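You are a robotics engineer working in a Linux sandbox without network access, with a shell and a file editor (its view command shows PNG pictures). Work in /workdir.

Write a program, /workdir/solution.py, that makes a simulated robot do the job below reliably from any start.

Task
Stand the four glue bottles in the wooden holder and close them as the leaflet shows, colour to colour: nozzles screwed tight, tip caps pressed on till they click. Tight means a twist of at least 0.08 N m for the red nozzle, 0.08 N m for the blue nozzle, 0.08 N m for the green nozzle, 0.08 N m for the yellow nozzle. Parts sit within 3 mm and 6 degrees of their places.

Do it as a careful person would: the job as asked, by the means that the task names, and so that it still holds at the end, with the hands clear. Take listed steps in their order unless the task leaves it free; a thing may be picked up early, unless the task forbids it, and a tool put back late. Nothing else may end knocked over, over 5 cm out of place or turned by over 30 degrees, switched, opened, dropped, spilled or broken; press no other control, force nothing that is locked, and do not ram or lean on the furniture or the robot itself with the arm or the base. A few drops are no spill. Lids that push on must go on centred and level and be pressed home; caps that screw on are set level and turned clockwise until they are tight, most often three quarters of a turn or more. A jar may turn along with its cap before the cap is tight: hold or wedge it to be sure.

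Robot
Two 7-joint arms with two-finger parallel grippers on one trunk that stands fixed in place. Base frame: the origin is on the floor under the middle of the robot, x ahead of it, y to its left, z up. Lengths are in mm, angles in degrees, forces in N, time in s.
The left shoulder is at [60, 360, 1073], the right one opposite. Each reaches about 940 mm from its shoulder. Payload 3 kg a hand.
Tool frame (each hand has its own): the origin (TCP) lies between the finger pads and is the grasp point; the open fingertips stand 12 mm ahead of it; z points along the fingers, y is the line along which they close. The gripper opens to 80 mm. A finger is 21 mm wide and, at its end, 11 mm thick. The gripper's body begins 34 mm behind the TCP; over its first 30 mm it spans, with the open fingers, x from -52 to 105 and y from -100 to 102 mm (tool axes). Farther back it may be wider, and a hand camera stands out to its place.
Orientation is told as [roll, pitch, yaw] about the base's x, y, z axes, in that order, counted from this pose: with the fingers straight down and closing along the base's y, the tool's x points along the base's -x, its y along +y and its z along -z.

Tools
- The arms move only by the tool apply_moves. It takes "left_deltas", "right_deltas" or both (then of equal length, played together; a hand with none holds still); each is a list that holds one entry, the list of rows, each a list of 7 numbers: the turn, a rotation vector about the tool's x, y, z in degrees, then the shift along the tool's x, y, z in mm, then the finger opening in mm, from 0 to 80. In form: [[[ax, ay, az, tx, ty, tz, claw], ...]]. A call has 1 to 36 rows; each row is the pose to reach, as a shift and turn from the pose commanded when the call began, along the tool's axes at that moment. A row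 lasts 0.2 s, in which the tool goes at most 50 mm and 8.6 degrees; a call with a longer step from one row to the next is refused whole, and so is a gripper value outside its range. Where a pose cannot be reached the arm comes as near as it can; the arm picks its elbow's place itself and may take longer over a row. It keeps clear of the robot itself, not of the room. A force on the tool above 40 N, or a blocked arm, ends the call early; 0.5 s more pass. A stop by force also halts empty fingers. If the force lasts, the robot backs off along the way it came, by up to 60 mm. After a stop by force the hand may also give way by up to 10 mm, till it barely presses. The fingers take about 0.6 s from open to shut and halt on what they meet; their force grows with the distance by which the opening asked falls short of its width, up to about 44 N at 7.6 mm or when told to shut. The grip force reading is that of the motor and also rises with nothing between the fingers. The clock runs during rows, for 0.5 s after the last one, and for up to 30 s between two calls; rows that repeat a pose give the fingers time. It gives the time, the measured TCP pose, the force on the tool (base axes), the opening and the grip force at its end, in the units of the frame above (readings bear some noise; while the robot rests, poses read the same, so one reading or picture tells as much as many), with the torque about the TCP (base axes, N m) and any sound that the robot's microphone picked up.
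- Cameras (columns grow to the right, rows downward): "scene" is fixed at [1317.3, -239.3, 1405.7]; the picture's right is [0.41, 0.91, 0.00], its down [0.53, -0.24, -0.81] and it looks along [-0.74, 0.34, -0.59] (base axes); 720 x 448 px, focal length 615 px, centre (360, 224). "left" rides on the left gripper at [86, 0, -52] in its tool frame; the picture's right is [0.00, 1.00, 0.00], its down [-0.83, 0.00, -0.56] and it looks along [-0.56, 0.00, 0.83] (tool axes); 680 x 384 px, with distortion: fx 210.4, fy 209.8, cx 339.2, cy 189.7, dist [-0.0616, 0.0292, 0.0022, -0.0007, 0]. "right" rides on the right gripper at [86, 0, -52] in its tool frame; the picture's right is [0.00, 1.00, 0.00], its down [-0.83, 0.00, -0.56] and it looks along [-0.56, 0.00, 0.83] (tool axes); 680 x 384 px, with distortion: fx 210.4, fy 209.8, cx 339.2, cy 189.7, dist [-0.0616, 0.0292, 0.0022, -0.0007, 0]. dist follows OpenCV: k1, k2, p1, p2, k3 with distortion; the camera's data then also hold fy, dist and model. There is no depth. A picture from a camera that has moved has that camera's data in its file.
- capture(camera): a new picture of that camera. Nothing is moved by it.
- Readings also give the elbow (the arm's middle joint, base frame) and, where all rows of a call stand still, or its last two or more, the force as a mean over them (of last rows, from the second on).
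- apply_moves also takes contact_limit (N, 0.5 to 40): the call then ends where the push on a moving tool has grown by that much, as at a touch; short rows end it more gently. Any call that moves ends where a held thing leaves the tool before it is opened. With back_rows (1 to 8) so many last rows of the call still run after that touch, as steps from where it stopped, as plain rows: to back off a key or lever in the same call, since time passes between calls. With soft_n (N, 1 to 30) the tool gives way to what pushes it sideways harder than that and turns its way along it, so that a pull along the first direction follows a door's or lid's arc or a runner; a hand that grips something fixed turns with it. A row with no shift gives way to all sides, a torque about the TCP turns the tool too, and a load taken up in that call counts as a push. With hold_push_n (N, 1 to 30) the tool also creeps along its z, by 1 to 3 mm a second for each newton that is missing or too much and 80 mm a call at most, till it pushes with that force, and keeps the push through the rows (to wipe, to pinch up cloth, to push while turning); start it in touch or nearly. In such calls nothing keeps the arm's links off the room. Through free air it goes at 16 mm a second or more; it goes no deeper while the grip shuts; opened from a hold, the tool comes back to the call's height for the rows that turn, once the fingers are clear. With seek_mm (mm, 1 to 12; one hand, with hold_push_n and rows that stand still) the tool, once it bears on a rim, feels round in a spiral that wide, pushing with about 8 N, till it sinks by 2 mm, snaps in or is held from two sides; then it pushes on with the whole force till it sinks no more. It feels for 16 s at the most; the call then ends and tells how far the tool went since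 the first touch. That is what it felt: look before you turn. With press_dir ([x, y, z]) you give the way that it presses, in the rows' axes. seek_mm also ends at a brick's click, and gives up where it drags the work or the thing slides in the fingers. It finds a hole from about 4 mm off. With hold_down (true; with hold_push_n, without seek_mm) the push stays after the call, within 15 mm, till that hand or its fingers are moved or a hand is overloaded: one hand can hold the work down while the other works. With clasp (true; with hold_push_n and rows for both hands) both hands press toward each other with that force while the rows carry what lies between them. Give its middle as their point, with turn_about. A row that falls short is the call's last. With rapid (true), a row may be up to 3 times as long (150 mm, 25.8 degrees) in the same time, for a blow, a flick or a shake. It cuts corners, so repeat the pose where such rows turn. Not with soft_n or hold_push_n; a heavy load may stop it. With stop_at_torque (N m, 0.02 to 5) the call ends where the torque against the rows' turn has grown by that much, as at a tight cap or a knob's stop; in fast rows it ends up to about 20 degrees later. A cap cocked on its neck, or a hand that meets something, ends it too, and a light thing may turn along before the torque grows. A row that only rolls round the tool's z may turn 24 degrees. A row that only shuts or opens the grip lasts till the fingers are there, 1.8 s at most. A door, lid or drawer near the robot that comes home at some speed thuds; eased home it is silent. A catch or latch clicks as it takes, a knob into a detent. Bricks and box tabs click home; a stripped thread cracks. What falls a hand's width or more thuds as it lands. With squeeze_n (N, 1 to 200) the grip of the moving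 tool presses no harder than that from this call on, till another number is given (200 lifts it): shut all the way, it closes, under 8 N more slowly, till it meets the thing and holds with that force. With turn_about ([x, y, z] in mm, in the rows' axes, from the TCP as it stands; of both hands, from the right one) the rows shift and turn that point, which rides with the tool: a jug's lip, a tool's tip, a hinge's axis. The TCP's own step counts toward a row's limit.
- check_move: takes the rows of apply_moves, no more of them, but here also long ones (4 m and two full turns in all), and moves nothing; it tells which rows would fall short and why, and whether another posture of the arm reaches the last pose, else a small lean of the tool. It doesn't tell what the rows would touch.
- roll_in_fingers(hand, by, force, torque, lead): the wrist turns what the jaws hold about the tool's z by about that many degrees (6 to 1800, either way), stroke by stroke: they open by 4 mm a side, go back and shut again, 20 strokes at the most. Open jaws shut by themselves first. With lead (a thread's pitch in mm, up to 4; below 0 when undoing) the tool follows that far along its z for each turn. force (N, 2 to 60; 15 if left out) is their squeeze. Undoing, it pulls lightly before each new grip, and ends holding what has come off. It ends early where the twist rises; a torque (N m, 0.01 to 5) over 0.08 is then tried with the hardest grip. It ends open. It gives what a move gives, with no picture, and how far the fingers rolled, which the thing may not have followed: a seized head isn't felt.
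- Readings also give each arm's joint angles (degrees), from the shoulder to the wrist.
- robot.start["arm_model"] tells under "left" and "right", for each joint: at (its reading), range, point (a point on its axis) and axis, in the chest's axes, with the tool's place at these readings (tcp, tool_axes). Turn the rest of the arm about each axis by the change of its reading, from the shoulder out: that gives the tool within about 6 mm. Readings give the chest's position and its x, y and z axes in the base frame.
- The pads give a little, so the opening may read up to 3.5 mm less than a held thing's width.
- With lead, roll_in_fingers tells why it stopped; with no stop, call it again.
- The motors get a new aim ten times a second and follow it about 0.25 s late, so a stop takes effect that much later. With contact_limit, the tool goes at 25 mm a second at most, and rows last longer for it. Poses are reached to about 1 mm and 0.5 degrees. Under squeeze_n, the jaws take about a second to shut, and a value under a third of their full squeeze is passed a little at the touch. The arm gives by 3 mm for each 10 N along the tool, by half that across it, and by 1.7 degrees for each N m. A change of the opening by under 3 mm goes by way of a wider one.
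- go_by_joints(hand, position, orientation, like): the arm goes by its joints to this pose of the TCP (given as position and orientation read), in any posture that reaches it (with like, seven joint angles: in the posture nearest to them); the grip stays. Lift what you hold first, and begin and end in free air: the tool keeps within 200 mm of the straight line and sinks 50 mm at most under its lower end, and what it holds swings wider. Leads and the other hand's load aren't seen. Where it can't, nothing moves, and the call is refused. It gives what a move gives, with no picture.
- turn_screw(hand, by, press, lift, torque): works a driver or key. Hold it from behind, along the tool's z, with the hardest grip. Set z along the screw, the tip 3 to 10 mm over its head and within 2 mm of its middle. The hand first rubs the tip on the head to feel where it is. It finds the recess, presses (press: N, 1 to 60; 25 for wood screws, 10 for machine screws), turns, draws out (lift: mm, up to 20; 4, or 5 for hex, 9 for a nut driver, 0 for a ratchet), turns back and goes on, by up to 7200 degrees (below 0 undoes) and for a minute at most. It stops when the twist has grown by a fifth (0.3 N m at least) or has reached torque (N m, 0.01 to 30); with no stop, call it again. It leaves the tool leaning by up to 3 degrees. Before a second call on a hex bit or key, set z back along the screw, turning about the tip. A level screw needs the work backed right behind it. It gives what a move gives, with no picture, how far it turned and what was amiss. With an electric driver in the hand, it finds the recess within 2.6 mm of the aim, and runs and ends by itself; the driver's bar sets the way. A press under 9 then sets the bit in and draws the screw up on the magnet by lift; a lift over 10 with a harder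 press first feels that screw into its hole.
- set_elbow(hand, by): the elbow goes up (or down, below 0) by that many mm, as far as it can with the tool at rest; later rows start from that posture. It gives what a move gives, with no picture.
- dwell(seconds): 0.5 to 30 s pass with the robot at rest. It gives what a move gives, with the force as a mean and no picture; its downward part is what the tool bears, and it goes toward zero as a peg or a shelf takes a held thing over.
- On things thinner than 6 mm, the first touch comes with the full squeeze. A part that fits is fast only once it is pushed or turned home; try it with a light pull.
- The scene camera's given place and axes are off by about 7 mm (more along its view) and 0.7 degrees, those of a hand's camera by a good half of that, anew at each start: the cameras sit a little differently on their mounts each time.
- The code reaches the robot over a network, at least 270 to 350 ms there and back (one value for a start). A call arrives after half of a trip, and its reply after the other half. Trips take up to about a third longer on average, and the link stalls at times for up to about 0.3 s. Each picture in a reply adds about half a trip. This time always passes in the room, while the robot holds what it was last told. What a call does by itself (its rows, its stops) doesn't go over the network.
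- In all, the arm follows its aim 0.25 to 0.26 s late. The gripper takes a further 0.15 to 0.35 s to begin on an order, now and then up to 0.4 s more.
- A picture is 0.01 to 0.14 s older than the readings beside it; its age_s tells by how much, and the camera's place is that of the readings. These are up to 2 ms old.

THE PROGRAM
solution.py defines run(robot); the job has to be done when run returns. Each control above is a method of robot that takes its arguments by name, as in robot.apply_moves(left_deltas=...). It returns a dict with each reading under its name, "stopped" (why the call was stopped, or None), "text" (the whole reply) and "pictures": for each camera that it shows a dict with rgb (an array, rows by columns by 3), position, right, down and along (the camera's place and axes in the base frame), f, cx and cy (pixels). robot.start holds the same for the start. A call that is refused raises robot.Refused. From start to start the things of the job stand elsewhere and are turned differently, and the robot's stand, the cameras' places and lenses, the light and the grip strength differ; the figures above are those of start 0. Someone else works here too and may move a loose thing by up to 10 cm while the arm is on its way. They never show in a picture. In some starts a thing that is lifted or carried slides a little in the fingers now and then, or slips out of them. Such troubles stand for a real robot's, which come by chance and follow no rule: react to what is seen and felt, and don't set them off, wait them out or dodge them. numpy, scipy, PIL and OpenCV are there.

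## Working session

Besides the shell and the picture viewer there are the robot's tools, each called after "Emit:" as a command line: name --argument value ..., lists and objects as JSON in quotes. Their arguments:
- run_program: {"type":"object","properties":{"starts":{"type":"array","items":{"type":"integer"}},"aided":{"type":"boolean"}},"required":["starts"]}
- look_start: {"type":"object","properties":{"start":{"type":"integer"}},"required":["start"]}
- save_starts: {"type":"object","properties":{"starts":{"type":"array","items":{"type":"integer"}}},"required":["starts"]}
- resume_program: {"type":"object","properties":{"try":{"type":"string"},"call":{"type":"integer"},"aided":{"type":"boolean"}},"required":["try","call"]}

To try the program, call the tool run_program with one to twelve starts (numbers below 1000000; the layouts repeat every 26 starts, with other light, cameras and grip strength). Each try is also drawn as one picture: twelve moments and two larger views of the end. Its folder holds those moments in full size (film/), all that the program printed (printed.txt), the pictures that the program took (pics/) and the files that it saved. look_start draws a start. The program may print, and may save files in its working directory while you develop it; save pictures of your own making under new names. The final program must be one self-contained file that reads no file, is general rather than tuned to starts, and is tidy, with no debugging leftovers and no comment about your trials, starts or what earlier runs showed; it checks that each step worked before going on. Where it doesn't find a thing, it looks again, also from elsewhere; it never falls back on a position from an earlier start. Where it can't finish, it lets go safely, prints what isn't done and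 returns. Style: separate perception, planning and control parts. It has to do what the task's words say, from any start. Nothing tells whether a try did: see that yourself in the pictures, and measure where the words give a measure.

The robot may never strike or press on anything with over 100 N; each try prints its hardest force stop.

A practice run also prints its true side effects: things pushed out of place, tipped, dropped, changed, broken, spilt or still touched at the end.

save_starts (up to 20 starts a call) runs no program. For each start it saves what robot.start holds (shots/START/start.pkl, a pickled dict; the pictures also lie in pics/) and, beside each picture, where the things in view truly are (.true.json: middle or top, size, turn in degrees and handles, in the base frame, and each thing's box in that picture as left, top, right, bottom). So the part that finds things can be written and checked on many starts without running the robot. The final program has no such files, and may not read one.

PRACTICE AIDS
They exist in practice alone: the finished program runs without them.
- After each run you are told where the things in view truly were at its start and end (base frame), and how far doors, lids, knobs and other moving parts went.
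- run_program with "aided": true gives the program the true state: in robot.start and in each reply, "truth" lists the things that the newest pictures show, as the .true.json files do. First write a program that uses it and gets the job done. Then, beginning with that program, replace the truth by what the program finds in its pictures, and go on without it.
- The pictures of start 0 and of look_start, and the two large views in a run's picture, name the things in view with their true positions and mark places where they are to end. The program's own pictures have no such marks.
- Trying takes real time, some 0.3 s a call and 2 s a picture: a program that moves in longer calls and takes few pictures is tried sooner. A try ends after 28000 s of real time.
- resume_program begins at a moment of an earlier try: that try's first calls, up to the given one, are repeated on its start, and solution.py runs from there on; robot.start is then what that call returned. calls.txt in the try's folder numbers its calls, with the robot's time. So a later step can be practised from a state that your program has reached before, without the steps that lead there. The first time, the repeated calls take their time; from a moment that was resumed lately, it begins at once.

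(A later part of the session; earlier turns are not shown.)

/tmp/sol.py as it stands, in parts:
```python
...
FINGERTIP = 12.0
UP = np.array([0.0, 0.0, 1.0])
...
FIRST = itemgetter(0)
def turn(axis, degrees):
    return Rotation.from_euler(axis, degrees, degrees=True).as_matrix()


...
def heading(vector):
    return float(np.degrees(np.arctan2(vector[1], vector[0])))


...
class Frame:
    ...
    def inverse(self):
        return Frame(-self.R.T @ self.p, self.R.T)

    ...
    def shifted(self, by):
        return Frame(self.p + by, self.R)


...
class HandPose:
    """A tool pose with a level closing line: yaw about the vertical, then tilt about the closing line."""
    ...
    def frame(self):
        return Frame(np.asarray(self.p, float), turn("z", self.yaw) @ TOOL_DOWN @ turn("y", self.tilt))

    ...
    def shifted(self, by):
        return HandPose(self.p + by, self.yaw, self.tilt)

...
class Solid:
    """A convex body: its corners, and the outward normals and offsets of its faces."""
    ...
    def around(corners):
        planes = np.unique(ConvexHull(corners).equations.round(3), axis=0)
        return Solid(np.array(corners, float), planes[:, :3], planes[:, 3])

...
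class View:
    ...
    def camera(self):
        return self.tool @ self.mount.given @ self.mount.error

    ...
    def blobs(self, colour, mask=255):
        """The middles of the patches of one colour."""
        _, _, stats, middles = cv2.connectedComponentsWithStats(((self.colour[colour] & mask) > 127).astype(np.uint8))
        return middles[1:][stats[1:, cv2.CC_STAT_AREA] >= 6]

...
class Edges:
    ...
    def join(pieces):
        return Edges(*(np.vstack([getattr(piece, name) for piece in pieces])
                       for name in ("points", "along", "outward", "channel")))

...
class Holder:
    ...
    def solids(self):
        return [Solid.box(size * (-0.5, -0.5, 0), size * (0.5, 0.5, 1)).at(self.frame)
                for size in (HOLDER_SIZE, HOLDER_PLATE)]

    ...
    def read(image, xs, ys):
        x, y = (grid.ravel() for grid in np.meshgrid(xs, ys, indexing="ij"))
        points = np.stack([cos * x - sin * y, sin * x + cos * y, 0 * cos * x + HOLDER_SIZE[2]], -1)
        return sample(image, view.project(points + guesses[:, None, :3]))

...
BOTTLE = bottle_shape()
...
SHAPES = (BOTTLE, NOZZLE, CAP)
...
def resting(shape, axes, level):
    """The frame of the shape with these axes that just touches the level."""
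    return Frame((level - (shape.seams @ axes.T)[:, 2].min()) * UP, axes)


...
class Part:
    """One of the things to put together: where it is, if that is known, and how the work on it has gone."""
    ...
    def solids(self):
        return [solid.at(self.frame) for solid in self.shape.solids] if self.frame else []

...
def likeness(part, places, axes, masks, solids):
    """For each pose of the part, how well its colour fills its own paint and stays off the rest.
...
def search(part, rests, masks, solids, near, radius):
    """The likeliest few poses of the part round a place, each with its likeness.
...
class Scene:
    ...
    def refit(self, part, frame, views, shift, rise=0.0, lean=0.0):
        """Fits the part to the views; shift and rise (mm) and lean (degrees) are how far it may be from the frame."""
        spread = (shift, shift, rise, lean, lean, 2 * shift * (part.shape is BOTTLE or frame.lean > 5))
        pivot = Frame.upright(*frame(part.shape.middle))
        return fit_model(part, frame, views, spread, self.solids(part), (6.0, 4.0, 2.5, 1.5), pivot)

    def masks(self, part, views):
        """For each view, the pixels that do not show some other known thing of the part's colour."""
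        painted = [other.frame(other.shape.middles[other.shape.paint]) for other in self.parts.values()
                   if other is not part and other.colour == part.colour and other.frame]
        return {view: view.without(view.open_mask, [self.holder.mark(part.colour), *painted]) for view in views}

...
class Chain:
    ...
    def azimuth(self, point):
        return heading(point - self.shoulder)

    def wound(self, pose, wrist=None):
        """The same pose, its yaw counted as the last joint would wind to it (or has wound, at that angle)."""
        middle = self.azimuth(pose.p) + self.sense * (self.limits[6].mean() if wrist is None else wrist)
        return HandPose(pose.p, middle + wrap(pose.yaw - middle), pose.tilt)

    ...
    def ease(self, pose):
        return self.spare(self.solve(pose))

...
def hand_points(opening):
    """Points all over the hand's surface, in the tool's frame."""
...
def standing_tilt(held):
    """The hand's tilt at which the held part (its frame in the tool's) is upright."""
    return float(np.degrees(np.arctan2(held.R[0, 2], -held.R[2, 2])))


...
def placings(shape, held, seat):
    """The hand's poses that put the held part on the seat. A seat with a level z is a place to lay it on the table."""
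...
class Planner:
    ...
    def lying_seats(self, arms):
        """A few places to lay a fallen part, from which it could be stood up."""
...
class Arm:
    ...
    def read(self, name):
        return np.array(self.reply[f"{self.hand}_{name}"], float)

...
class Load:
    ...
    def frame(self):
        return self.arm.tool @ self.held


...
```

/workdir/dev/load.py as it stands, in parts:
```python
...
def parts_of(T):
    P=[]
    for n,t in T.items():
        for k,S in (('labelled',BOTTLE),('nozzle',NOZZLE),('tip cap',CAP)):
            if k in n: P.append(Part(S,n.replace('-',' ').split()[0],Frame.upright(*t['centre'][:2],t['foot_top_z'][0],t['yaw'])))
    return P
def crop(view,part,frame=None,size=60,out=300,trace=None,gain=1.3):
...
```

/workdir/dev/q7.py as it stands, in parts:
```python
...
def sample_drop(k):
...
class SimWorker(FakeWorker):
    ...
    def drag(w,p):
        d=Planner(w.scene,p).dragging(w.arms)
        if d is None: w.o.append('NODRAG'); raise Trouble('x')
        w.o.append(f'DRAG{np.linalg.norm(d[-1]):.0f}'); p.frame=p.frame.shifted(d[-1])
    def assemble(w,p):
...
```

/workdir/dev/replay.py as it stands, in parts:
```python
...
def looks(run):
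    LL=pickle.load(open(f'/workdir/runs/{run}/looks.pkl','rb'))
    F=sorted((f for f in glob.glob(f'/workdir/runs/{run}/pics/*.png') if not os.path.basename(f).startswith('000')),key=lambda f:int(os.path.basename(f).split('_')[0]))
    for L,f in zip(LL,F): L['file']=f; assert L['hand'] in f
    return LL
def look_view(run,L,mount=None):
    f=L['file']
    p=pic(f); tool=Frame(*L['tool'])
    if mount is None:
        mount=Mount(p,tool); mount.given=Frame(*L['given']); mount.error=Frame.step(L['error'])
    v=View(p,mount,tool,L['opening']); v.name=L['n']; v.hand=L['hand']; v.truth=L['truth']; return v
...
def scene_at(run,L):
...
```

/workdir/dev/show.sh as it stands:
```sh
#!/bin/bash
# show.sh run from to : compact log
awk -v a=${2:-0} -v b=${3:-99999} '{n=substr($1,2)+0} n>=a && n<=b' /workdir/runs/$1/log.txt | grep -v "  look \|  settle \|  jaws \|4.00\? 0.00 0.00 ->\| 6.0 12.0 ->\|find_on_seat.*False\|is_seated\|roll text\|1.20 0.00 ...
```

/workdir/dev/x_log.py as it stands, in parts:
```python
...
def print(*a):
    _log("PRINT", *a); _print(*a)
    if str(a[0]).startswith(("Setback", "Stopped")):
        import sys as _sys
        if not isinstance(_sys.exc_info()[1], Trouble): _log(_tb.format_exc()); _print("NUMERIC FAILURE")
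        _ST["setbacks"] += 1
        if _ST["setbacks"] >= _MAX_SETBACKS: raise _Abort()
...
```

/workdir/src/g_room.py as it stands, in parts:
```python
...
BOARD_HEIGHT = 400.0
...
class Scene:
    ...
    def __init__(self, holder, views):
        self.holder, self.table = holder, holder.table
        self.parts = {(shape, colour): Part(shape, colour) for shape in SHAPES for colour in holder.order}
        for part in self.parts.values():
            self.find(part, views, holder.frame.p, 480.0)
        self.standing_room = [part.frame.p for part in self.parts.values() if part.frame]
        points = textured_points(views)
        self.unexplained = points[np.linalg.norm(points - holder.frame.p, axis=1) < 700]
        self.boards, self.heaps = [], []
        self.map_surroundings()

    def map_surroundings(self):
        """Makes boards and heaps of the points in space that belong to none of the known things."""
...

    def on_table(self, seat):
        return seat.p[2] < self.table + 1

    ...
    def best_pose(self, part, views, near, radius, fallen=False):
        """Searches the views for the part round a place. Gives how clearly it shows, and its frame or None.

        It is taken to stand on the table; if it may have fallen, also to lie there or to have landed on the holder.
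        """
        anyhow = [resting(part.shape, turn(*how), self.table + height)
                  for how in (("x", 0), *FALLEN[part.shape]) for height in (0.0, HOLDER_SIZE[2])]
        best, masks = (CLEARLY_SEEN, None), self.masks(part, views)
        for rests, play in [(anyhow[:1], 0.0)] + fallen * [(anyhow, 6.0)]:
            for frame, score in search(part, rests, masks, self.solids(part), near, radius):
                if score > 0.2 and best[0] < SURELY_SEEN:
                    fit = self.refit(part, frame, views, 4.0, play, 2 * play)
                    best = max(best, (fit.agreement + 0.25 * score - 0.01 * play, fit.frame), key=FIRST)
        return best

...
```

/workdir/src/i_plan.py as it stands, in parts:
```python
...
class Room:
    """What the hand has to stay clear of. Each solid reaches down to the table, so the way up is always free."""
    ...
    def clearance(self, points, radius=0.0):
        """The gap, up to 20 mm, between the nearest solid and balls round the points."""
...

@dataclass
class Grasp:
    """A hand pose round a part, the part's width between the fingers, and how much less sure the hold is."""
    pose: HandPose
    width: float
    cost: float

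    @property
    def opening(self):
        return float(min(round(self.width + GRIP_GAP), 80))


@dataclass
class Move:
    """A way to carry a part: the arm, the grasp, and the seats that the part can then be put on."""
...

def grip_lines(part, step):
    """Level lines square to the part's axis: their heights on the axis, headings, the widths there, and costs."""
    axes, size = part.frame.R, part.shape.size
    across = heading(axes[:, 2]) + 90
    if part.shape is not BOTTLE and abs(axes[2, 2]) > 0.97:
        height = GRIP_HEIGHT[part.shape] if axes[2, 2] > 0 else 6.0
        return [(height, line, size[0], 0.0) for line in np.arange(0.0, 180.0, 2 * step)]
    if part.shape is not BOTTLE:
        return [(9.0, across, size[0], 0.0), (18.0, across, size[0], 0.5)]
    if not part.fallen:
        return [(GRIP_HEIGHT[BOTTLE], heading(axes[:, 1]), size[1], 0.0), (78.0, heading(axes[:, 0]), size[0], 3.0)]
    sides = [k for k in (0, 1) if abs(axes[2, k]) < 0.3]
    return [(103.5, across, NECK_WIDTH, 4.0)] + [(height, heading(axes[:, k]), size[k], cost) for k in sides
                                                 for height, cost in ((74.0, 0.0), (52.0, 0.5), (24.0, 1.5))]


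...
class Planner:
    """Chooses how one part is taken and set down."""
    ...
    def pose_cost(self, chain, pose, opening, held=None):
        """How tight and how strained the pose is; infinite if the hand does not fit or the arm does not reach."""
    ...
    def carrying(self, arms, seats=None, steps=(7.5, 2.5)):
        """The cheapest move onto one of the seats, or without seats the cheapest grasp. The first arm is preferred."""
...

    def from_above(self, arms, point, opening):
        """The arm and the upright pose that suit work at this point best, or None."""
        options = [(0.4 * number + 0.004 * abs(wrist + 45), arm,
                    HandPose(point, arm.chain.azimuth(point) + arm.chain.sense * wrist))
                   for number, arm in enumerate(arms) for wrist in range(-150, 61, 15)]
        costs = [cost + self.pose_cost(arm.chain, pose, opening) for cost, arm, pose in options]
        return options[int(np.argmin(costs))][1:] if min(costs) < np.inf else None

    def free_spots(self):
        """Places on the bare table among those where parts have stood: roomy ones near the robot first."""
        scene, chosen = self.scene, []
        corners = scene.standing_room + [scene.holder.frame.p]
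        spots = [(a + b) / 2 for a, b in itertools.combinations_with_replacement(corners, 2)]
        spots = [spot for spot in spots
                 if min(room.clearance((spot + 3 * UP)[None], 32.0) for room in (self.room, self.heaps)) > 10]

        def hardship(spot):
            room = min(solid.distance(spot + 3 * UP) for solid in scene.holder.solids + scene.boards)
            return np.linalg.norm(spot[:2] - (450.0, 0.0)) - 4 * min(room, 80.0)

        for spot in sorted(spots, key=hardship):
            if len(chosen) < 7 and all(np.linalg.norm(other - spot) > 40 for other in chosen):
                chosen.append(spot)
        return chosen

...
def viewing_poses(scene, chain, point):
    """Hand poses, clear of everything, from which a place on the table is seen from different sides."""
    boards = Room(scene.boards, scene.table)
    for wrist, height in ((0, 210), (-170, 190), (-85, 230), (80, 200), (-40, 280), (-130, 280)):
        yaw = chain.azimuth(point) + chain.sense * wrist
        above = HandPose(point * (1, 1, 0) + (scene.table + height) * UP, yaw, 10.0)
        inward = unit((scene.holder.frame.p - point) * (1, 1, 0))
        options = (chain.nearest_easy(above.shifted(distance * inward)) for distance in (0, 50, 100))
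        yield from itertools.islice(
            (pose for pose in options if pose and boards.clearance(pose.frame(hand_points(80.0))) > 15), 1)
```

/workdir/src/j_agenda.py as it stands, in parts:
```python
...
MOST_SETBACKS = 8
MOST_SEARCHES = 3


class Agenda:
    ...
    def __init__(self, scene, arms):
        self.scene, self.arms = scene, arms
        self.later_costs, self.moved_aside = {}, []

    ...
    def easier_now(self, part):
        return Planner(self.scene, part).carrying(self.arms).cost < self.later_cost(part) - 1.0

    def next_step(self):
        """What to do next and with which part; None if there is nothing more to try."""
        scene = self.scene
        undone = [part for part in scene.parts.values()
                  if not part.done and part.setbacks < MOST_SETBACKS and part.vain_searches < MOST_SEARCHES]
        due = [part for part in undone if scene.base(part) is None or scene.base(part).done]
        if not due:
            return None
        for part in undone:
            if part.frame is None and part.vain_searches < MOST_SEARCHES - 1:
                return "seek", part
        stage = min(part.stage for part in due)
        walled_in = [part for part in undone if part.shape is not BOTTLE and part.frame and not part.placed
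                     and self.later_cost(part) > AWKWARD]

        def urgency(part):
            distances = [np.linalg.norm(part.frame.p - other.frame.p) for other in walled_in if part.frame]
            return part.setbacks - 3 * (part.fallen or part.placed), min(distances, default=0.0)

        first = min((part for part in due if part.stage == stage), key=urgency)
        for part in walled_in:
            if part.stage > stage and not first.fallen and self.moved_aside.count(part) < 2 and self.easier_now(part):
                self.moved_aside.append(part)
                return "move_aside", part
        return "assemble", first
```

```bash
cd /workdir; for s in 2 3 5 9; do echo == $s; grep -h "DROP\|thud\|best_pose.*bottle.*280\|PRINT Stop\|held thing" runs/026_start$s/log.txt | sed 's/  */ /g' | cut -c1-150; done; for s in 2 3 5 6 9 10 11 12; do echo == 024 $s; grep -h "DROP" runs/024_start$s/log.txt | sed 's/  */ /g' | cut -c1-150; done; tail -5 runs/024_start{2,3,5}/printed.txt
```

```text
== 2
#34 DROP red bottle 0 F[738.6 18.1 855.5]y143l0.0
#35 !! apply_moves t 84.4 thud None
#35 jaws 35.6 -> None | [738.4 18.2 940.9] F[ 0.4 -0.5 -0.1] op35.1 gf0.0 thud 
#51 best_pose red bottle [738.5 18.1 908.8] 280.0 -> (0.55,None) TRUE 741 16 740 y-38 t0 [3.9s]
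#63 best_pose red bottle [583.2 -74.1 740.5] 280.0 -> (0.78,F[741.9 15.8 740.5]y143l0.0) TRUE 741 16 740 y-38 t0 [1.1s]
#72 DROP blue bottle 0 F[631.2 44.9 849.8]y133l0.0
#73 !! apply_moves t 161.1 thud None
#73 jaws 35.6 -> None | [631.2 44.9 935.6] F[ 0.7 0.4 -0.3] op35.0 gf0.0 thud 
#89 best_pose blue bottle [631.1 44.9 903.3] 280.0 -> (0.70,F[631.2 45. 740.5]y133l0.0) TRUE 631 45 740 y-47 t0 [2.4s]
#101 best_pose blue bottle [583.2 -74.1 740.5] 280.0 -> (0.81,F[631.4 44.8 740.5]y133l0.0) TRUE 631 45 740 y-47 t0 [1.0s]
#110 DROP green bottle 0 F[ 635.9 -276. 890.2]y3l0.1
#111 !! apply_moves t 236.2 thud None
#111 jaws 35.6 -> None | [ 635.1 -275.9 976.1] F[-0.1 -0.1 0.2] op35.3 gf0.1 thud 
#127 best_pose green bottle [ 636.1 -275.8 943.8] 280.0 -> (0.62,F[ 624. -269.3 740.5]y0l0.0) TRUE 624 -269 740 y-179 t0 [2.1s]
#139 best_pose green bottle [583.2 -74.1 740.5] 280.0 -> (0.74,F[ 623.5 -270.1 740.5]y-2l0.0) TRUE 624 -269 740 y-179 t0 [2.7s]
#151 best_pose green bottle [413.5 -59.7 740.5] 280.0 -> (0.77,F[ 624. -269.9 740.5]y-0l0.0) TRUE 624 -269 740 y-179 t0 
#160 DROP yellow bottle 0 F[572.3 113.4 852.7]y16l0.0
#161 !! apply_moves t 334.4 thud None
#161 jaws 35.6 -> None | [571.8 113.4 938.6] F[ 0. -0.4 0.3] op35.3 gf0.0 thud 
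#177 best_pose yellow bottle [572.2 113.4 906.1] 280.0 -> (0.84,F[572.3 113.5 740.5]y17l0.0) TRUE 572 113 740 y-164 t0 [1.2s]
== 3
#34 DROP red bottle 0 F[594.8 188.7 865.6]y7l0.0
#35 !! apply_moves t 90.3 thud None
#52 best_pose red bottle [595. 188.8 919.1] 280.0 -> (0.55,None) TRUE 595 189 740 y7 t0 [3.6s]
#64 best_pose red bottle [514.9 59.9 740.3] 280.0 -> (0.82,F[595.2 189. 740.3]y8l0.0) TRUE 595 189 740 y7 t0 [1.5s]
#75 DROP blue bottle 1 F[408.2 174.2 891.8]y129l0.2
#76 !! apply_moves t 175.7 thud None
#76 jaws 35.6 -> None | [409. 173.3 977.3] F[0.1 0.2 1.1] op35.4 gf0.2 thud 
#92 best_pose blue bottle [408.5 173.9 945.1] 280.0 -> (0.66,F[408.8 174.2 740.3]y-52l0.0) TRUE 409 174 740 y129 t0 [2.2s]
#104 best_pose blue bottle [514.9 59.9 740.3] 280.0 -> (0.73,F[408.9 173.9 741.8]y129l0.1) TRUE 409 174 740 y129 t0 [2.6s]
#118 best_pose blue bottle [384.9 -50.2 740.3] 280.0 -> (0.91,F[409.1 174.3 740.3]y128l0.0) TRUE 409 174 740 y129 t0 [1.4s]
#128 DROP green bottle 0 F[692.7 156.6 883. ]y67l0.1
#129 !! apply_moves t 283.2 thud None
#129 jaws 35.6 -> None | [692.8 157.2 968. ] F[-0.2 -0.3 0.1] op35.1 gf0.0 thud 
#145 best_pose green bottle [692.5 156.6 936.5] 280.0 -> (0.55,None) TRUE 692 157 740 y67 t0 [2.0s]
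#157 best_pose green bottle [514.9 59.9 740.3] 280.0 -> (0.74,F[692.9 157.3 740.3]y66l0.0) TRUE 692 157 740 y67 t0 [2.7s]
#170 best_pose green bottle [384.9 -50.2 740.3] 280.0 -> (0.55,None) TRUE 692 157 740 y67 t0 [1.8s]
#182 best_pose green bottle [644.9 -50.1 740.3] 280.0 -> (0.86,F[692.6 156.9 740.3]y67l0.0) TRUE 692 157 740 y67 t0 [1.2s]
#192 DROP yellow bottle 0 F[612.4 251.5 866.7]y-173l0.0
#209 best_pose yellow bottle [612.4 251.5 920.2] 280.0 -> (0.55,None) TRUE 612 252 740 y-173 t0 [4.2s]
#221 best_pose yellow bottle [514.9 59.9 740.3] 280.0 -> (0.55,None) TRUE 612 252 740 y-173 t0 [3.6s]
#234 best_pose yellow bottle [384.9 -50.2 740.3] 280.0 -> (0.55,None) TRUE 612 252 740 y-173 t0 [3.3s]
#246 best_pose yellow bottle [644.9 -50.1 740.3] 280.0 -> (0.55,None) TRUE 612 252 740 y-173 t0 [4.0s]
#259 best_pose yellow bottle [644.9 189.9 740.3] 280.0 -> (0.55,None) TRUE 612 252 740 y-173 t0 [4.5s]
#271 best_pose yellow bottle [384.9 189.8 740.3] 280.0 -> (0.78,F[612.3 252.1 740.3]y7l0.0) TRUE 612 252 740 y-173 t0 [1.7s]
#321 !! apply_moves t 694.5 thud stopped in row 6 (right hand): the held thing left the tool; the commanded pose is now the measured one
#321 PRINT Setback: the right hand did not arrive (stopped in row 6 (right hand): the held thing left the tool; the commanded pose is now the measured
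#337 best_pose green bottle [690.8 158.6 954.5] 280.0 -> (0.85,F[681.3 22.8 757.2]y84l90.8) TRUE 734 18 740 y-96 t90 [2.6s]
#380 PRINT Stopped: the left hand did not arrive (out of reach).
== 5
#38 DROP red bottle 2 F[518.7 159.6 793.6]y90l0.2
#65 DROP blue bottle 0 F[563.4 15.4 848. ]y120l0.0
#66 !! apply_moves t 154.2 thud None
#66 jaws 35.6 -> None | [563.4 15.3 934.8] F[ 0.2 0.8 -0.7] op35.4 gf0.1 thud 
#82 best_pose blue bottle [563.3 15.4 901.4] 280.0 -> (0.65,F[563.3 14.3 740.1]y120l0.0) TRUE 563 14 740 y-60 t0 [2.5s]
#95 best_pose blue bottle [614.9 159.8 740.1] 280.0 -> (0.89,F[563.2 13.9 740.1]y119l0.0) TRUE 563 14 740 y-60 t0 [1.1s]
#104 DROP green bottle 0 F[681.7 305.1 884.2]y160l0.0
#105 !! apply_moves t 236.8 thud None
#122 best_pose green bottle [681.9 305.2 938.4] 280.0 -> (0.55,None) TRUE 673 318 740 y-25 t0 [2.3s]
#134 best_pose green bottle [614.9 159.8 740.1] 280.0 -> (0.92,F[673.1 318. 740.1]y155l0.0) TRUE 673 318 740 y-25 t0 [1.2s]
#143 DROP yellow bottle 0 F[602. 304.3 843.3]y36l0.0
#144 !! apply_moves t 317.3 thud None
#144 jaws 35.6 -> None | [601.8 303.8 928.2] F[ 0.2 1.1 -0.2] op35.1 gf0.0 thud 
#160 best_pose yellow bottle [602.1 304.1 896.8] 280.0 -> (0.55,None) TRUE 602 304 740 y36 t0 [3.5s]
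#172 best_pose yellow bottle [614.9 159.8 740.1] 280.0 -> (0.93,F[602.4 303.8 740.1]y36l0.0) TRUE 602 304 740 y36 t0 [1.3s]
== 9
#35 DROP red bottle 0 F[654.3 175.1 880.1]y145l0.1
#36 !! apply_moves t 87.5 thud None
#36 jaws 35.6 -> None | [654.3 175.3 966.6] F[-0.2 -0.1 -0.5] op35.5 gf0.0 thud 
#52 best_pose red bottle [654.2 175.3 933.5] 280.0 -> (0.55,None) TRUE 655 175 740 y146 t0 [3.9s]
#64 best_pose red bottle [614.8 59.9 740.2] 280.0 -> (0.81,F[654.7 175.4 740.2]y146l0.0) TRUE 655 175 740 y146 t0 [1.2s]
#74 DROP blue bottle 0 F[452.8 227.6 859.9]y70l0.0
#75 !! apply_moves t 165.8 thud None
#75 jaws 35.6 -> None | [452.8 228. 945.5] F[-0.2 -0.8 0.1] op35.3 gf0.1 thud 
#91 best_pose blue bottle [452.7 227.7 913.2] 280.0 -> (0.70,F[453.1 227.5 740.2]y70l0.0) TRUE 453 228 740 y70 t0 [2.5s]
#103 best_pose blue bottle [614.8 59.9 740.2] 280.0 -> (0.88,F[452.2 227.6 740.2]y71l0.0) TRUE 453 228 740 y70 t0 [1.1s]
#112 DROP green bottle 0 F[572.7 157.6 853.1]y125l0.1
#113 !! apply_moves t 243.3 thud None
#113 jaws 35.6 -> None | [572.6 157.4 939.1] F[ 1.3 -0.4 -0.5] op35.4 gf0.0 thud 
#129 best_pose green bottle [572.6 157.5 906.5] 280.0 -> (0.55,None) TRUE 573 157 740 y125 t0 [2.5s]
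#141 best_pose green bottle [614.8 59.9 740.2] 280.0 -> (0.70,F[572.2 157.7 740.2]y125l0.0) TRUE 573 157 740 y125 t0 [2.0s]
#153 best_pose green bottle [484.8 -50.2 740.2] 280.0 -> (0.86,F[572.9 157.8 740.2]y124l0.0) TRUE 573 157 740 y125 t0 [1.1s]
#163 DROP yellow bottle 1 F[695.9 92.7 891.6]y105l0.1
#164 !! apply_moves t 346.0 thud None
#164 jaws 35.6 -> None | [695.9 92.9 977.4] F[-0.2 -0.3 0.3] op35.1 gf0.0 thud 
#180 best_pose yellow bottle [696. 92.8 944.9] 280.0 -> (0.55,None) TRUE 696 93 778 y104 t0 [2.6s]
#192 best_pose yellow bottle [614.8 59.9 740.2] 280.0 -> (0.55,None) TRUE 696 93 778 y104 t0 [2.2s]
#204 best_pose yellow bottle [484.8 -50.2 740.2] 280.0 -> (0.55,None) TRUE 696 93 778 y104 t0 [3.2s]
#216 best_pose yellow bottle [744.8 -50. 740.2] 280.0 -> (0.55,None) TRUE 696 93 778 y104 t0 [4.3s]
#228 best_pose yellow bottle [744.7 190. 740.2] 280.0 -> (0.55,None) TRUE 696 93 778 y104 t0 [4.6s]
#240 best_pose yellow bottle [484.7 189.8 740.2] 280.0 -> (0.88,F[696.2 92.8 779.2]y105l0.2) TRUE 696 93 778 y104 t0 [3.7s]
== 024 2
#35 DROP red bottle 1 F[713.2 14.4 890.3]y132l0.1
#67 DROP blue bottle 2 F[561.4 -52.1 792.4]y-135l0.1
#125 DROP yellow bottle 1 F[614.3 -23.4 898.8]y32l0.2
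== 024 3
#36 DROP red bottle 2 F[419.4 59.7 793.4]y90l0.3
#78 DROP green bottle 0 F[691.9 157.4 896.3]y67l0.0
#108 DROP yellow bottle 0 F[611.8 251. 854.2]y5l0.0
== 024 5
#35 DROP red bottle 0 F[772.8 39.1 880.4]y129l0.1
#57 DROP blue bottle 0 F[562.7 16.7 860.3]y120l0.2
#107 DROP yellow bottle 0 F[600.9 303.9 850.8]y36l0.1
== 024 6
#34 DROP red bottle 0 F[554.3 208.6 874.3]y-29l0.0
#84 DROP green bottle 0 F[645.7 239.3 868.1]y-16l0.0
#131 DROP yellow bottle 1 F[557.7 141.2 898.9]y74l0.1
== 024 9
#53 DROP blue bottle 0 F[452.7 227.3 892.2]y70l0.1
#85 DROP green bottle 1 F[608.1 110. 898.2]y108l0.3
#119 DROP yellow bottle 0 F[620.7 263.8 847.8]y-11l0.1
== 024 10
#51 DROP blue bottle 0 F[573.5 132.2 899. ]y116l0.0
#91 DROP yellow bottle 0 F[685.4 77.1 872.5]y132l0.1
== 024 11
#34 DROP red bottle 0 F[802.5 30.3 856.1]y8l0.1
#57 DROP blue bottle 0 F[807. 156.2 854.7]y103l0.0
#87 DROP green bottle 0 F[602.2 186.4 875.7]y-10l0.0
#125 DROP yellow bottle 0 F[525. -31.2 846.6]y6l0.1
== 024 12
#37 DROP red bottle 2 F[567.2 60.4 794.3]y90l0.1
#178 DROP blue bottle 0 F[503.4 196.2 838.4]y33l0.0
#208 DROP green bottle 0 F[685.2 264.5 857.8]y142l0.1
#238 DROP yellow bottle 0 F[829.2 177.1 885.3]y100l0.0tail: option used in invalid context -- 5
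```

```bash
cd /workdir; ls runs/026_start3; dev/show.sh 026_start3 340 | tail -30
```

```text
calls.txt
film
film.png
log.txt
looks.pkl
pics
printed.txt
solution.py
#344 lower 774.0 1.00 4 -> True | [726.5 16.9 781.7] F[-0.1 -0.6 0.8] op0.0 gf0.1 row 12 
#354 best_pose green bottle [681.3 22.8 757.2] 160.0 True -> (0.92,F[681.8 22.3 757.1]y84l90.8) TRUE 735 17 740 y-95 t90 [1.6s]
#354 find green bottle [681.3 22.8 757.2] 160.0 True -> True TRUE 735 17 740 y-95 t90 [1.6s]
#361 lower 774.0 1.00 8 -> True | [727.3 18.1 781.7] F[0.2 0.5 0.5] op0.3 gf0.5 row 14 
#371 best_pose green bottle [681.8 22.3 757.1] 160.0 True -> (0.90,F[706.9 17.4 757.1]y84l90.8) TRUE 760 12 740 y-95 t90 [2.4s]
#371 find green bottle [681.8 22.3 757.1] 160.0 True -> True TRUE 760 12 740 y-95 t90 [2.4s]
#378 lower 773.9 1.00 15 -> False | [752.3 12. 781.6] F[-3.1 1. 10.9] op0.0 gf13.3 
#380 PRINT Stopped: the left hand did not arrive (out of reach).
#382 PRINT Not done: green bottle, yellow bottle, red nozzle, blue nozzle, green nozzle, yellow nozzle, red tip cap, blue tip cap, green tip cap, yellow tip cap.
```

```bash
cd /workdir/dev; cat > r3.py <<'E'
from replay import *
run='026_start3'; LL=looks(run)
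sel=[L for L in LL if 36<L['n']<=52]; V=[look_view(run,L) for L in sel]
S=scene_at(run,sel[-1]); p=S.parts[BOTTLE,'red']
T={t['name']:t for L in sel for t in L['truth']}; q=[x for x in parts_of(T) if str(x)==str(p)][0]
ims=[]
for v in V:
    print(v.name,v.camera.p-q.frame.p,'blobs',len(v.blobs('red')), 'like %.2f'%likeness(q,q.frame.p[None],q.frame.R[None],S.masks(p,[v]),S.solids(p))[0], 'fit %.2f'%S.refit(p,q.frame,[v],4.0).agreement)
    ims.append(crop(v,q))
print(likeness(q,q.frame.p[None],q.frame.R[None],S.masks(p,V),S.solids(p)), S.refit(p,q.frame,V,4.0).agreement)
for f,s in search(p,[resting(BOTTLE,np.eye(3),740.)],S.masks(p,V),S.solids(p),q.frame.p,280): print(f.p-q.frame.p,f.yaw,s)
cv2.imwrite('/tmp/a.png',np.vstack([np.hstack(ims),np.hstack([cv2.resize(v.rgb[...,::-1],(300,170)) for v in V])]))
E
python3 r3.py
```

```text
43 [-71.57  22.3  280.07] blobs 15 like 0.00 fit 0.64
46 [ 75.02  -9.76 259.7 ] blobs 9 like 0.08 fit 0.47
49 [ 16.66  74.17 300.34] blobs 19 like 0.29 fit 0.64
52 [-34.39 -67.87 269.7 ] blobs 17 like 0.24 fit 0.67
[0.16] 0.5787234042553191
[179.39  60.36   0.  ] -15.88839555719204 0.38507146247493235
[-106.56  164.04    0.  ] 104.5669417431893 0.3135485844590295
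[164.87  48.09   0.  ] 17.233811348109583 0.2920946555271563
[ 42.93 164.68   0.  ] 57.374423276916446 0.25294069543222625
[175.17  44.83   0.  ] 49.50136946903798 0.24257274105958077
```

View /tmp/a.png

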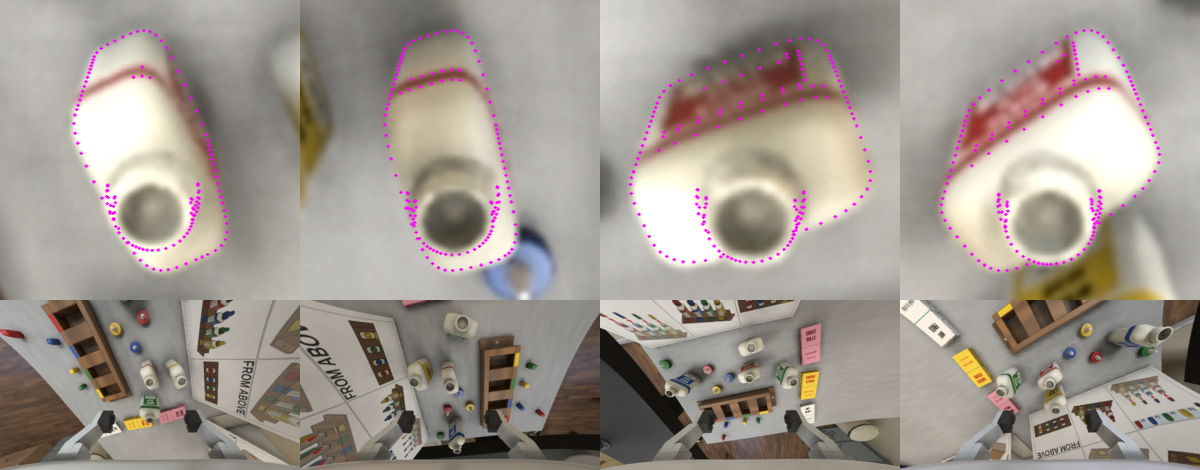

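```bash
cd /workdir; python3 - <<'E'
def sub(f,a,b):
    s=open(f).read(); assert s.count(a)==1,(f,a,s.count(a)); open(f,'w').write(s.replace(a,b))
g='src/g_room.py'
sub(g,"""        self.parts = {(shape, colour): Part(shape, colour) for shape in SHAPES for colour in holder.order}
""","""        self.parts = {(shape, colour): Part(shape, colour) for shape in SHAPES for colour in holder.order}
        self.boards, self.heaps = [], []
""")
sub(g,"""        self.boards, self.heaps = [], []
        self.map_surroundings()""","""        self.map_surroundings()""")
sub(g,"search(part, rests, masks, self.solids(part), near, radius)","search(part, rests, masks, self.solids(part) + self.boards, near, radius)")
sub(g,"""    def on_table(self, seat):""","""    @property
    def known_table(self):
        \"\"\"A solid over the part of the table that things have been seen to stand on.\"\"\"
        places = [*self.standing_room, *self.holder.solids[1].corners, *(heap.corners.mean(0) for heap in self.heaps)]
        return Solid.around([(x, y, self.table + z) for x, y, _ in places for z in (-BOARD_HEIGHT, BOARD_HEIGHT)])

    def on_table(self, seat):""")
p='src/i_plan.py'
sub(p,"""        above = HandPose(point * (1, 1, 0) + (scene.table + height) * UP, yaw, 10.0)
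""","""        above = HandPose(point * (1, 1, 0) + turn("z", yaw) @ (-75.0, 0.0, scene.table + height), yaw, 5.0)
""")
sub(p,"((0, 210), (-170, 190), (-85, 230), (80, 200), (-40, 280), (-130, 280))","((0, 200), (-170, 190), (-85, 210), (80, 190), (-40, 280), (-130, 280))")
sub(p,"""    def free_spots(self):""","""    def dragging(self, arms):
        \"\"\"A way to drag a lying bottle to where it can be grasped, with the shut fingertips on top of it, or None.\"\"\"
        part, scene = self.part, self.scene
        surface = part.frame(part.shape.seams[::5])
        touch = part.frame(part.shape.middle) * (1, 1, 0) + (surface[:, 2].max() + FINGERTIP) * UP
        on_edge, table = abs(part.frame.R[2, 0]) > 0.7, scene.known_table
        rooms = [Room([solid], scene.table) for solid in scene.solids(part) + scene.boards + scene.heaps]
        gaps = [min(room.clearance(surface), 5.0) - 1.0 for room in rooms]
        options = []
        for angle in np.arange(0.0, 360.0, 22.5):
            way = turn("z", heading(part.frame.R[:, 2]) + angle)[:, 0]
            for distance in np.arange(15.0, 151.0, 15.0):
                if (table.distance(touch + distance * way) > max(table.distance(touch), 0.0)
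                        or any(room.clearance(surface + distance * way) < gap for room, gap in zip(rooms, gaps))):
                    break
                trial = Part(part.shape, part.colour, part.frame.shifted(distance * way))
                cost = Planner(scene, trial, scene.solids(part)).carrying(arms, None, (15.0,)).cost
                options.append((cost + 0.02 * distance + 6 * on_edge * abs(np.sin(np.radians(angle))), distance * way))
        for cost, shift in sorted(options, key=FIRST):
            choice = cost < np.inf and self.from_above(arms, touch, 0.0, shift, (0.0, -20.0, 20.0, -35.0, 35.0))
            if choice:
                return Drag(*choice, shift)
        return None

    def free_spots(self):""")
sub(p,"""    def from_above(self, arms, point, opening):
        \"\"\"The arm and the upright pose that suit work at this point best, or None.\"\"\"
        options = [(0.4 * number + 0.004 * abs(wrist + 45), arm,
                    HandPose(point, arm.chain.azimuth(point) + arm.chain.sense * wrist))
                   for number, arm in enumerate(arms) for wrist in range(-150, 61, 15)]
        costs = [cost + self.pose_cost(arm.chain, pose, opening) for cost, arm, pose in options]
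        return options[int(np.argmin(costs))][1:] if min(costs) < np.inf else None
""","""    def from_above(self, arms, point, opening, shift=0.0, tilts=(0.0,)):
        \"\"\"The arm and the pose that suit work at this point best, also all along a shift from it; or None.\"\"\"
        best = (np.inf, None)
        for tilt, (number, arm), wrist in itertools.product(tilts, enumerate(arms), range(-150, 61, 15)):
            pose = HandPose(point, arm.chain.azimuth(point) + arm.chain.sense * wrist, tilt)
            cost = 0.4 * number + 0.004 * abs(wrist + 45) + 0.1 * abs(tilt)
            shares = np.linspace(0, 1, int(np.ceil(np.linalg.norm(shift) / 30)) + 1)
            for share in shares:
                if cost < best[0]:
                    cost += self.pose_cost(arm.chain, pose.shifted(share * shift), opening) / len(shares)
            best = min(best, (cost, (arm, pose)), key=FIRST)
        return best[1]
""")
sub(p,"""def grip_lines(part, step):""","""@dataclass
class Drag:
    \"\"\"A way to drag a part over the table: the arm, its pose on top of the part, and the shift.\"\"\"
    arm: object
    pose: HandPose
    shift: np.ndarray


def grip_lines(part, step):""")
sub(p,"""        spots = [spot for spot in spots
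                 if min(room.clearance((spot + 3 * UP)[None], 32.0) for room in (self.room, self.heaps)) > 10]
""","""        spots = [spot for spot in spots
                 if min(room.clearance((spot + 3 * UP)[None], 32.0) for room in (self.room, self.heaps)) > 10]
        waiting = [other.frame(other.shape.middle) for other in scene.parts.values() if other.fallen and other is not self.part]
""")
sub(p,"""            return np.linalg.norm(spot[:2] - (450.0, 0.0)) - 4 * min(room, 80.0)
""","""            hindrance = sum(max(200.0 - np.linalg.norm(place - spot), 0.0) for place in waiting)
            return np.linalg.norm(spot[:2] - (450.0, 0.0)) - 4 * min(room, 80.0) + 8 * hindrance
""")
a='src/j_agenda.py'
sub(a,"""    def next_step(self):""","""    def can_grasp(self, part, *without):
        return Planner(self.scene, part, self.scene.solids(part, *without)).carrying(self.arms).arm is not None

    def can_drag(self, part, *without):
        return (part.shape is BOTTLE and part.fallen and self.detours.count(part) < MOST_DETOURS
                and Planner(self.scene, part, self.scene.solids(part, *without)).dragging(self.arms) is not None)

    def make_room(self, part):
        \"\"\"For a part that no hand can get round: to drag it clear, or to move aside what hems it in; or None.\"\"\"
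        if self.can_drag(part):
            return "drag", part
        others = [other for other in self.scene.parts.values()
                  if other is not part and other.frame and self.detours.count(other) < MOST_DETOURS
                  and (not other.placed or other.shape is part.shape is BOTTLE) and self.can_grasp(other)]
        others.sort(key=lambda other: np.linalg.norm(other.frame.p - part.frame(part.shape.middle)))
        for possible in (self.can_grasp, self.can_drag):
            if possible(part, *others):
                return next(("move_aside", other) for count, other in enumerate(others, 1)
                            if possible(part, *others[:count]))
        return None

    def next_step(self):""")
sub(a,"""        for part in walled_in:
            if part.stage > stage and not first.fallen and self.moved_aside.count(part) < 2 and self.easier_now(part):
                self.moved_aside.append(part)
                return "move_aside", part
        return "assemble", first""","""        detour = None
        if first.frame and not first.placed and not self.can_grasp(first):
            detour = self.make_room(first)
        elif not first.fallen:
            detour = next((("move_aside", part) for part in walled_in if part.stage > stage
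                           and self.detours.count(part) < 2 and self.easier_now(part)), None)
        if detour:
            self.detours.append(detour[1])
        return detour or ("assemble", first)""")
sub(a,"self.later_costs, self.moved_aside = {}, []","self.later_costs, self.detours = {}, []")
sub(a,"MOST_SEARCHES = 3\n","MOST_SEARCHES = 3\nMOST_DETOURS = 3\n")
q='dev/q7.py'
sub(q,"w.o.append(f'DRAG{np.linalg.norm(d[-1]):.0f}'); p.frame=p.frame.shifted(d[-1])","w.o.append(f'DRAG{np.linalg.norm(d.shift):.0f}t{d.pose.tilt:.0f}'); p.frame=p.frame.shifted(d.shift)")
E
cd dev; export OMP_NUM_THREADS=1 OPENBLAS_NUM_THREADS=1; timeout 570 python3 q7.py $(grep FAIL /tmp/q7_a.txt | awk '{printf "%s,",$2}' | sed 's/,$//') 2>&1 | cut -c1-250
```

```text
FAIL 4 flat uv[167. 184.] a101 NONE[gb] NONE[gb] NONE[gb] NONE[gb] seat[yb w30 c0] 108s
OK   5 flat uv[ 45. 101.] a-110 DRAG75t20 stand[gb w57 c4] seat[gb w30 c1] 12s
OK   7 flat uv[-143.  -85.] a123 DRAG75t0 stand[yb w57 c5] seat[yb w30 c2] 14s
OK   10 edge uv[-101.  215.] a155 DRAG135t0 stand[yb w30 c3] seat[yb w30 c1] 19s
FAIL 11 flat uv[229. -67.] a-49 DRAG60t-35 NONE[rb] NONE[rb] NONE[rb] NONE[rb] seat[bb w30 c0] seat[gb w30 c1] seat[yb w30 c1] 35s
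FAIL 14 flat uv[-83. 108.] a-176 NONE[rb] NONE[rb] NONE[rb] NONE[rb] seat[bb w30 c1] seat[gb w30 c2] seat[yb w30 c1] 25s
OK   16 flat uv[-88. 203.] a149 DRAG60t20 stand[gb w57 c5] seat[gb w30 c1] 20s
OK   27 flat uv[ 43. 147.] a6 ASIDE-stand[yb w30 c0] lay[rb w57 c4] stand[rb w57 c6] seat[rb w30 c0] 20s
OK   31 edge uv[-59. 191.] a162 DRAG120t0 stand[gb w30 c3] seat[gb w30 c1] 9s
OK   33 flat uv[ -11. -119.] a-9 DRAG15t0 stand[yb w57 c4] seat[yb w30 c2] 16s
OK   35 flat uv[44. 97.] a-68 DRAG60t20 lay[rb w57 c0] stand[rb w57 c3] seat[rb w30 c0] 28s
FAIL 37 flat uv[228.  19.] a65 ASIDE-stand[bb w30 c0] DRAG90t-20 NONE[rb] NONE[rb] NONE[rb] NONE[rb] seat[bb w30 c0] seat[gb w30 c1] seat[yb w30 c1] 50s
OK   38 edge uv[204. 209.] a78 ASIDE-stand[yb w30 c1] DRAG75t20 lay[rb w30 c1] stand[rb w30 c4] seat[rb w30 c0] 42s
FAIL 48 flat uv[-169.  146.] a123 NONE[rb] NONE[rb] NONE[rb] NONE[rb] seat[bb w30 c0] seat[gb w30 c2] seat[yb w30 c2] 36s
FAIL 50 flat uv[ 237. -159.] a-46 NONE[yb] NONE[yb] NONE[yb] NONE[yb] 41s
OK   51 flat uv[-193.  210.] a-154 DRAG45t20 seat[bb w57 c6] 19s
OK   58 flat uv[ 83. 116.] a153 DRAG75t20 lay[gb w57 c3] seat[gb w57 c3] 24s
FAIL 65 flat uv[-13.  84.] a-142 NONE[rb] NONE[rb] NONE[rb] NONE[rb] seat[bb w30 c1] seat[gb w30 c1] seat[yb w30 c1] 28s
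OK   66 flat uv[ -71. -117.] a152 DRAG75t0 stand[yb w57 c3] seat[yb w30 c1] 17s
OK   71 flat uv[ 45. 219.] a148 DRAG60t0 stand[yb w57 c6] seat[yb w30 c1] 17s
OK   73 flat uv[-73. -81.] a154 DRAG75t0 lay[yb w57 c2] stand[yb w57 c3] seat[yb w30 c1] 54s
FAIL 74 flat uv[-188.  -16.] a-71 NONE[rb] NONE[rb] NONE[rb] NONE[rb] seat[bb w30 c0] seat[gb w30 c2] seat[yb w30 c2] 22s
```

```bash
cd /workdir/dev; cat > q8.py <<'E'
from q7 import *
def diag(k):
    w,p,edge=sample_drop(k); S=w.scene; pl=Planner(S,p); m=pl.carrying(w.arms); H=S.holder.frame
    o=[f'{k} at {p.frame((0,0,53)).round()} grasp {m.cost:.1f}']
    if m.arm:
        held=m.grasp.pose.frame.inverse@p.frame
        o.append(f'{m.arm.hand} w{m.grasp.width:.0f} tilt {m.grasp.pose.tilt} held {held.p.round()} st {standing_tilt(held):.0f}')
        L=pl.lying_seats(w.arms); o.append(f'spots {[H.inverse(s)[:2].round().tolist() for s in pl.free_spots()]} lying {[(H.inverse(s.p)[:2].round().tolist(),round(heading(s.R[:,2]))) for s in L]}')
        for s in L:
            for q in placings(BOTTLE,held,s):
                q=m.arm.chain.wound(q); pts=q.frame(hand_points(m.grasp.opening))
                if abs(q.tilt)<92: o.append(f'   t{q.tilt:.0f} ease {m.arm.chain.ease(q):.0f} gap {pl.room.clearance(pts):.1f} low {pts[:,2].min()-740:.1f}')
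    else: o.append(f'drag {pl.dragging(w.arms)}')
    return '\n'.join(o)
if __name__=='__main__':
    from multiprocessing import Pool
    with Pool(2) as P:
        for r in P.imap(diag,map(int,sys.argv[1].split(','))): print(r,flush=True)
E
export OMP_NUM_THREADS=1 OPENBLAS_NUM_THREADS=1; python3 q8.py 4,11,14,37,48,50,65,74 | cut -c1-330
```

```text
4 at [970. -63. 755.] grasp inf
drag None
11 at [845.  -4. 755.] grasp inf
drag Drag(arm=<sol.Arm object at 0x7f9750a7f380>, pose=HandPose(p=array([845.81,  -4.99, 781.6 ]), yaw=5.084969704961175, tilt=-35.0), shift=array([-45.52, -39.09,   0.  ]))
14 at [539. 163. 755.] grasp 2.9
left w57 tilt -7.5 held [24.  0. -2.] st -97
spots [[-27.0, -148.0], [-69.0, 127.0], [-94.0, 95.0], [41.0, 161.0], [-43.0, 185.0]] lying [([-69.0, 180.0], -90)]
   t-8 ease 15 gap -14.4 low 2.5
37 at [843.  82. 755.] grasp inf
drag None
48 at [404. 306. 755.] grasp 0.6
right w57 tilt 0.0 held [74.  0.  0.] st -90
spots [[101.0, -109.0]] lying []
50 at [851. -44. 755.] grasp 9.5
left w57 tilt -25.0 held [23.  0. -8.] st -115
spots [[-127.0, -138.0], [-153.0, 141.0], [-55.0, 132.0], [-9.0, 120.0], [42.0, 123.0], [179.0, -140.0], [103.0, 142.0]] lying [([-127.0, -84.0], -90), ([-206.0, 141.0], 0), ([-191.0, 103.0], 45), ([-99.0, 141.0], 180)]
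   t-25 ease 17 gap -1.3 low 2.5
   t-25 ease -40 gap 19.7 low 2.5
   t-25 ease -40 gap -4.7 low 2.5
   t-25 ease 27 gap -0.7 low 2.5
65 at [558. 146. 755.] grasp 3.8
left w57 tilt 15.0 held [-24.   0.  -5.] st 105
spots [[-82.0, -136.0], [-113.0, -100.0], [7.0, 125.0], [-46.0, 101.0], [67.0, -91.0]] lying [([7.0, 178.0], -90), ([-31.0, 163.0], -45)]
   t15 ease 20 gap -14.6 low 2.5
   t15 ease -64 gap -12.6 low 2.5
74 at [385. 144. 755.] grasp 7.6
left w22 tilt 5.0 held [103.  -0.   9.] st -85
spots [[101.0, -109.0]] lying []
```

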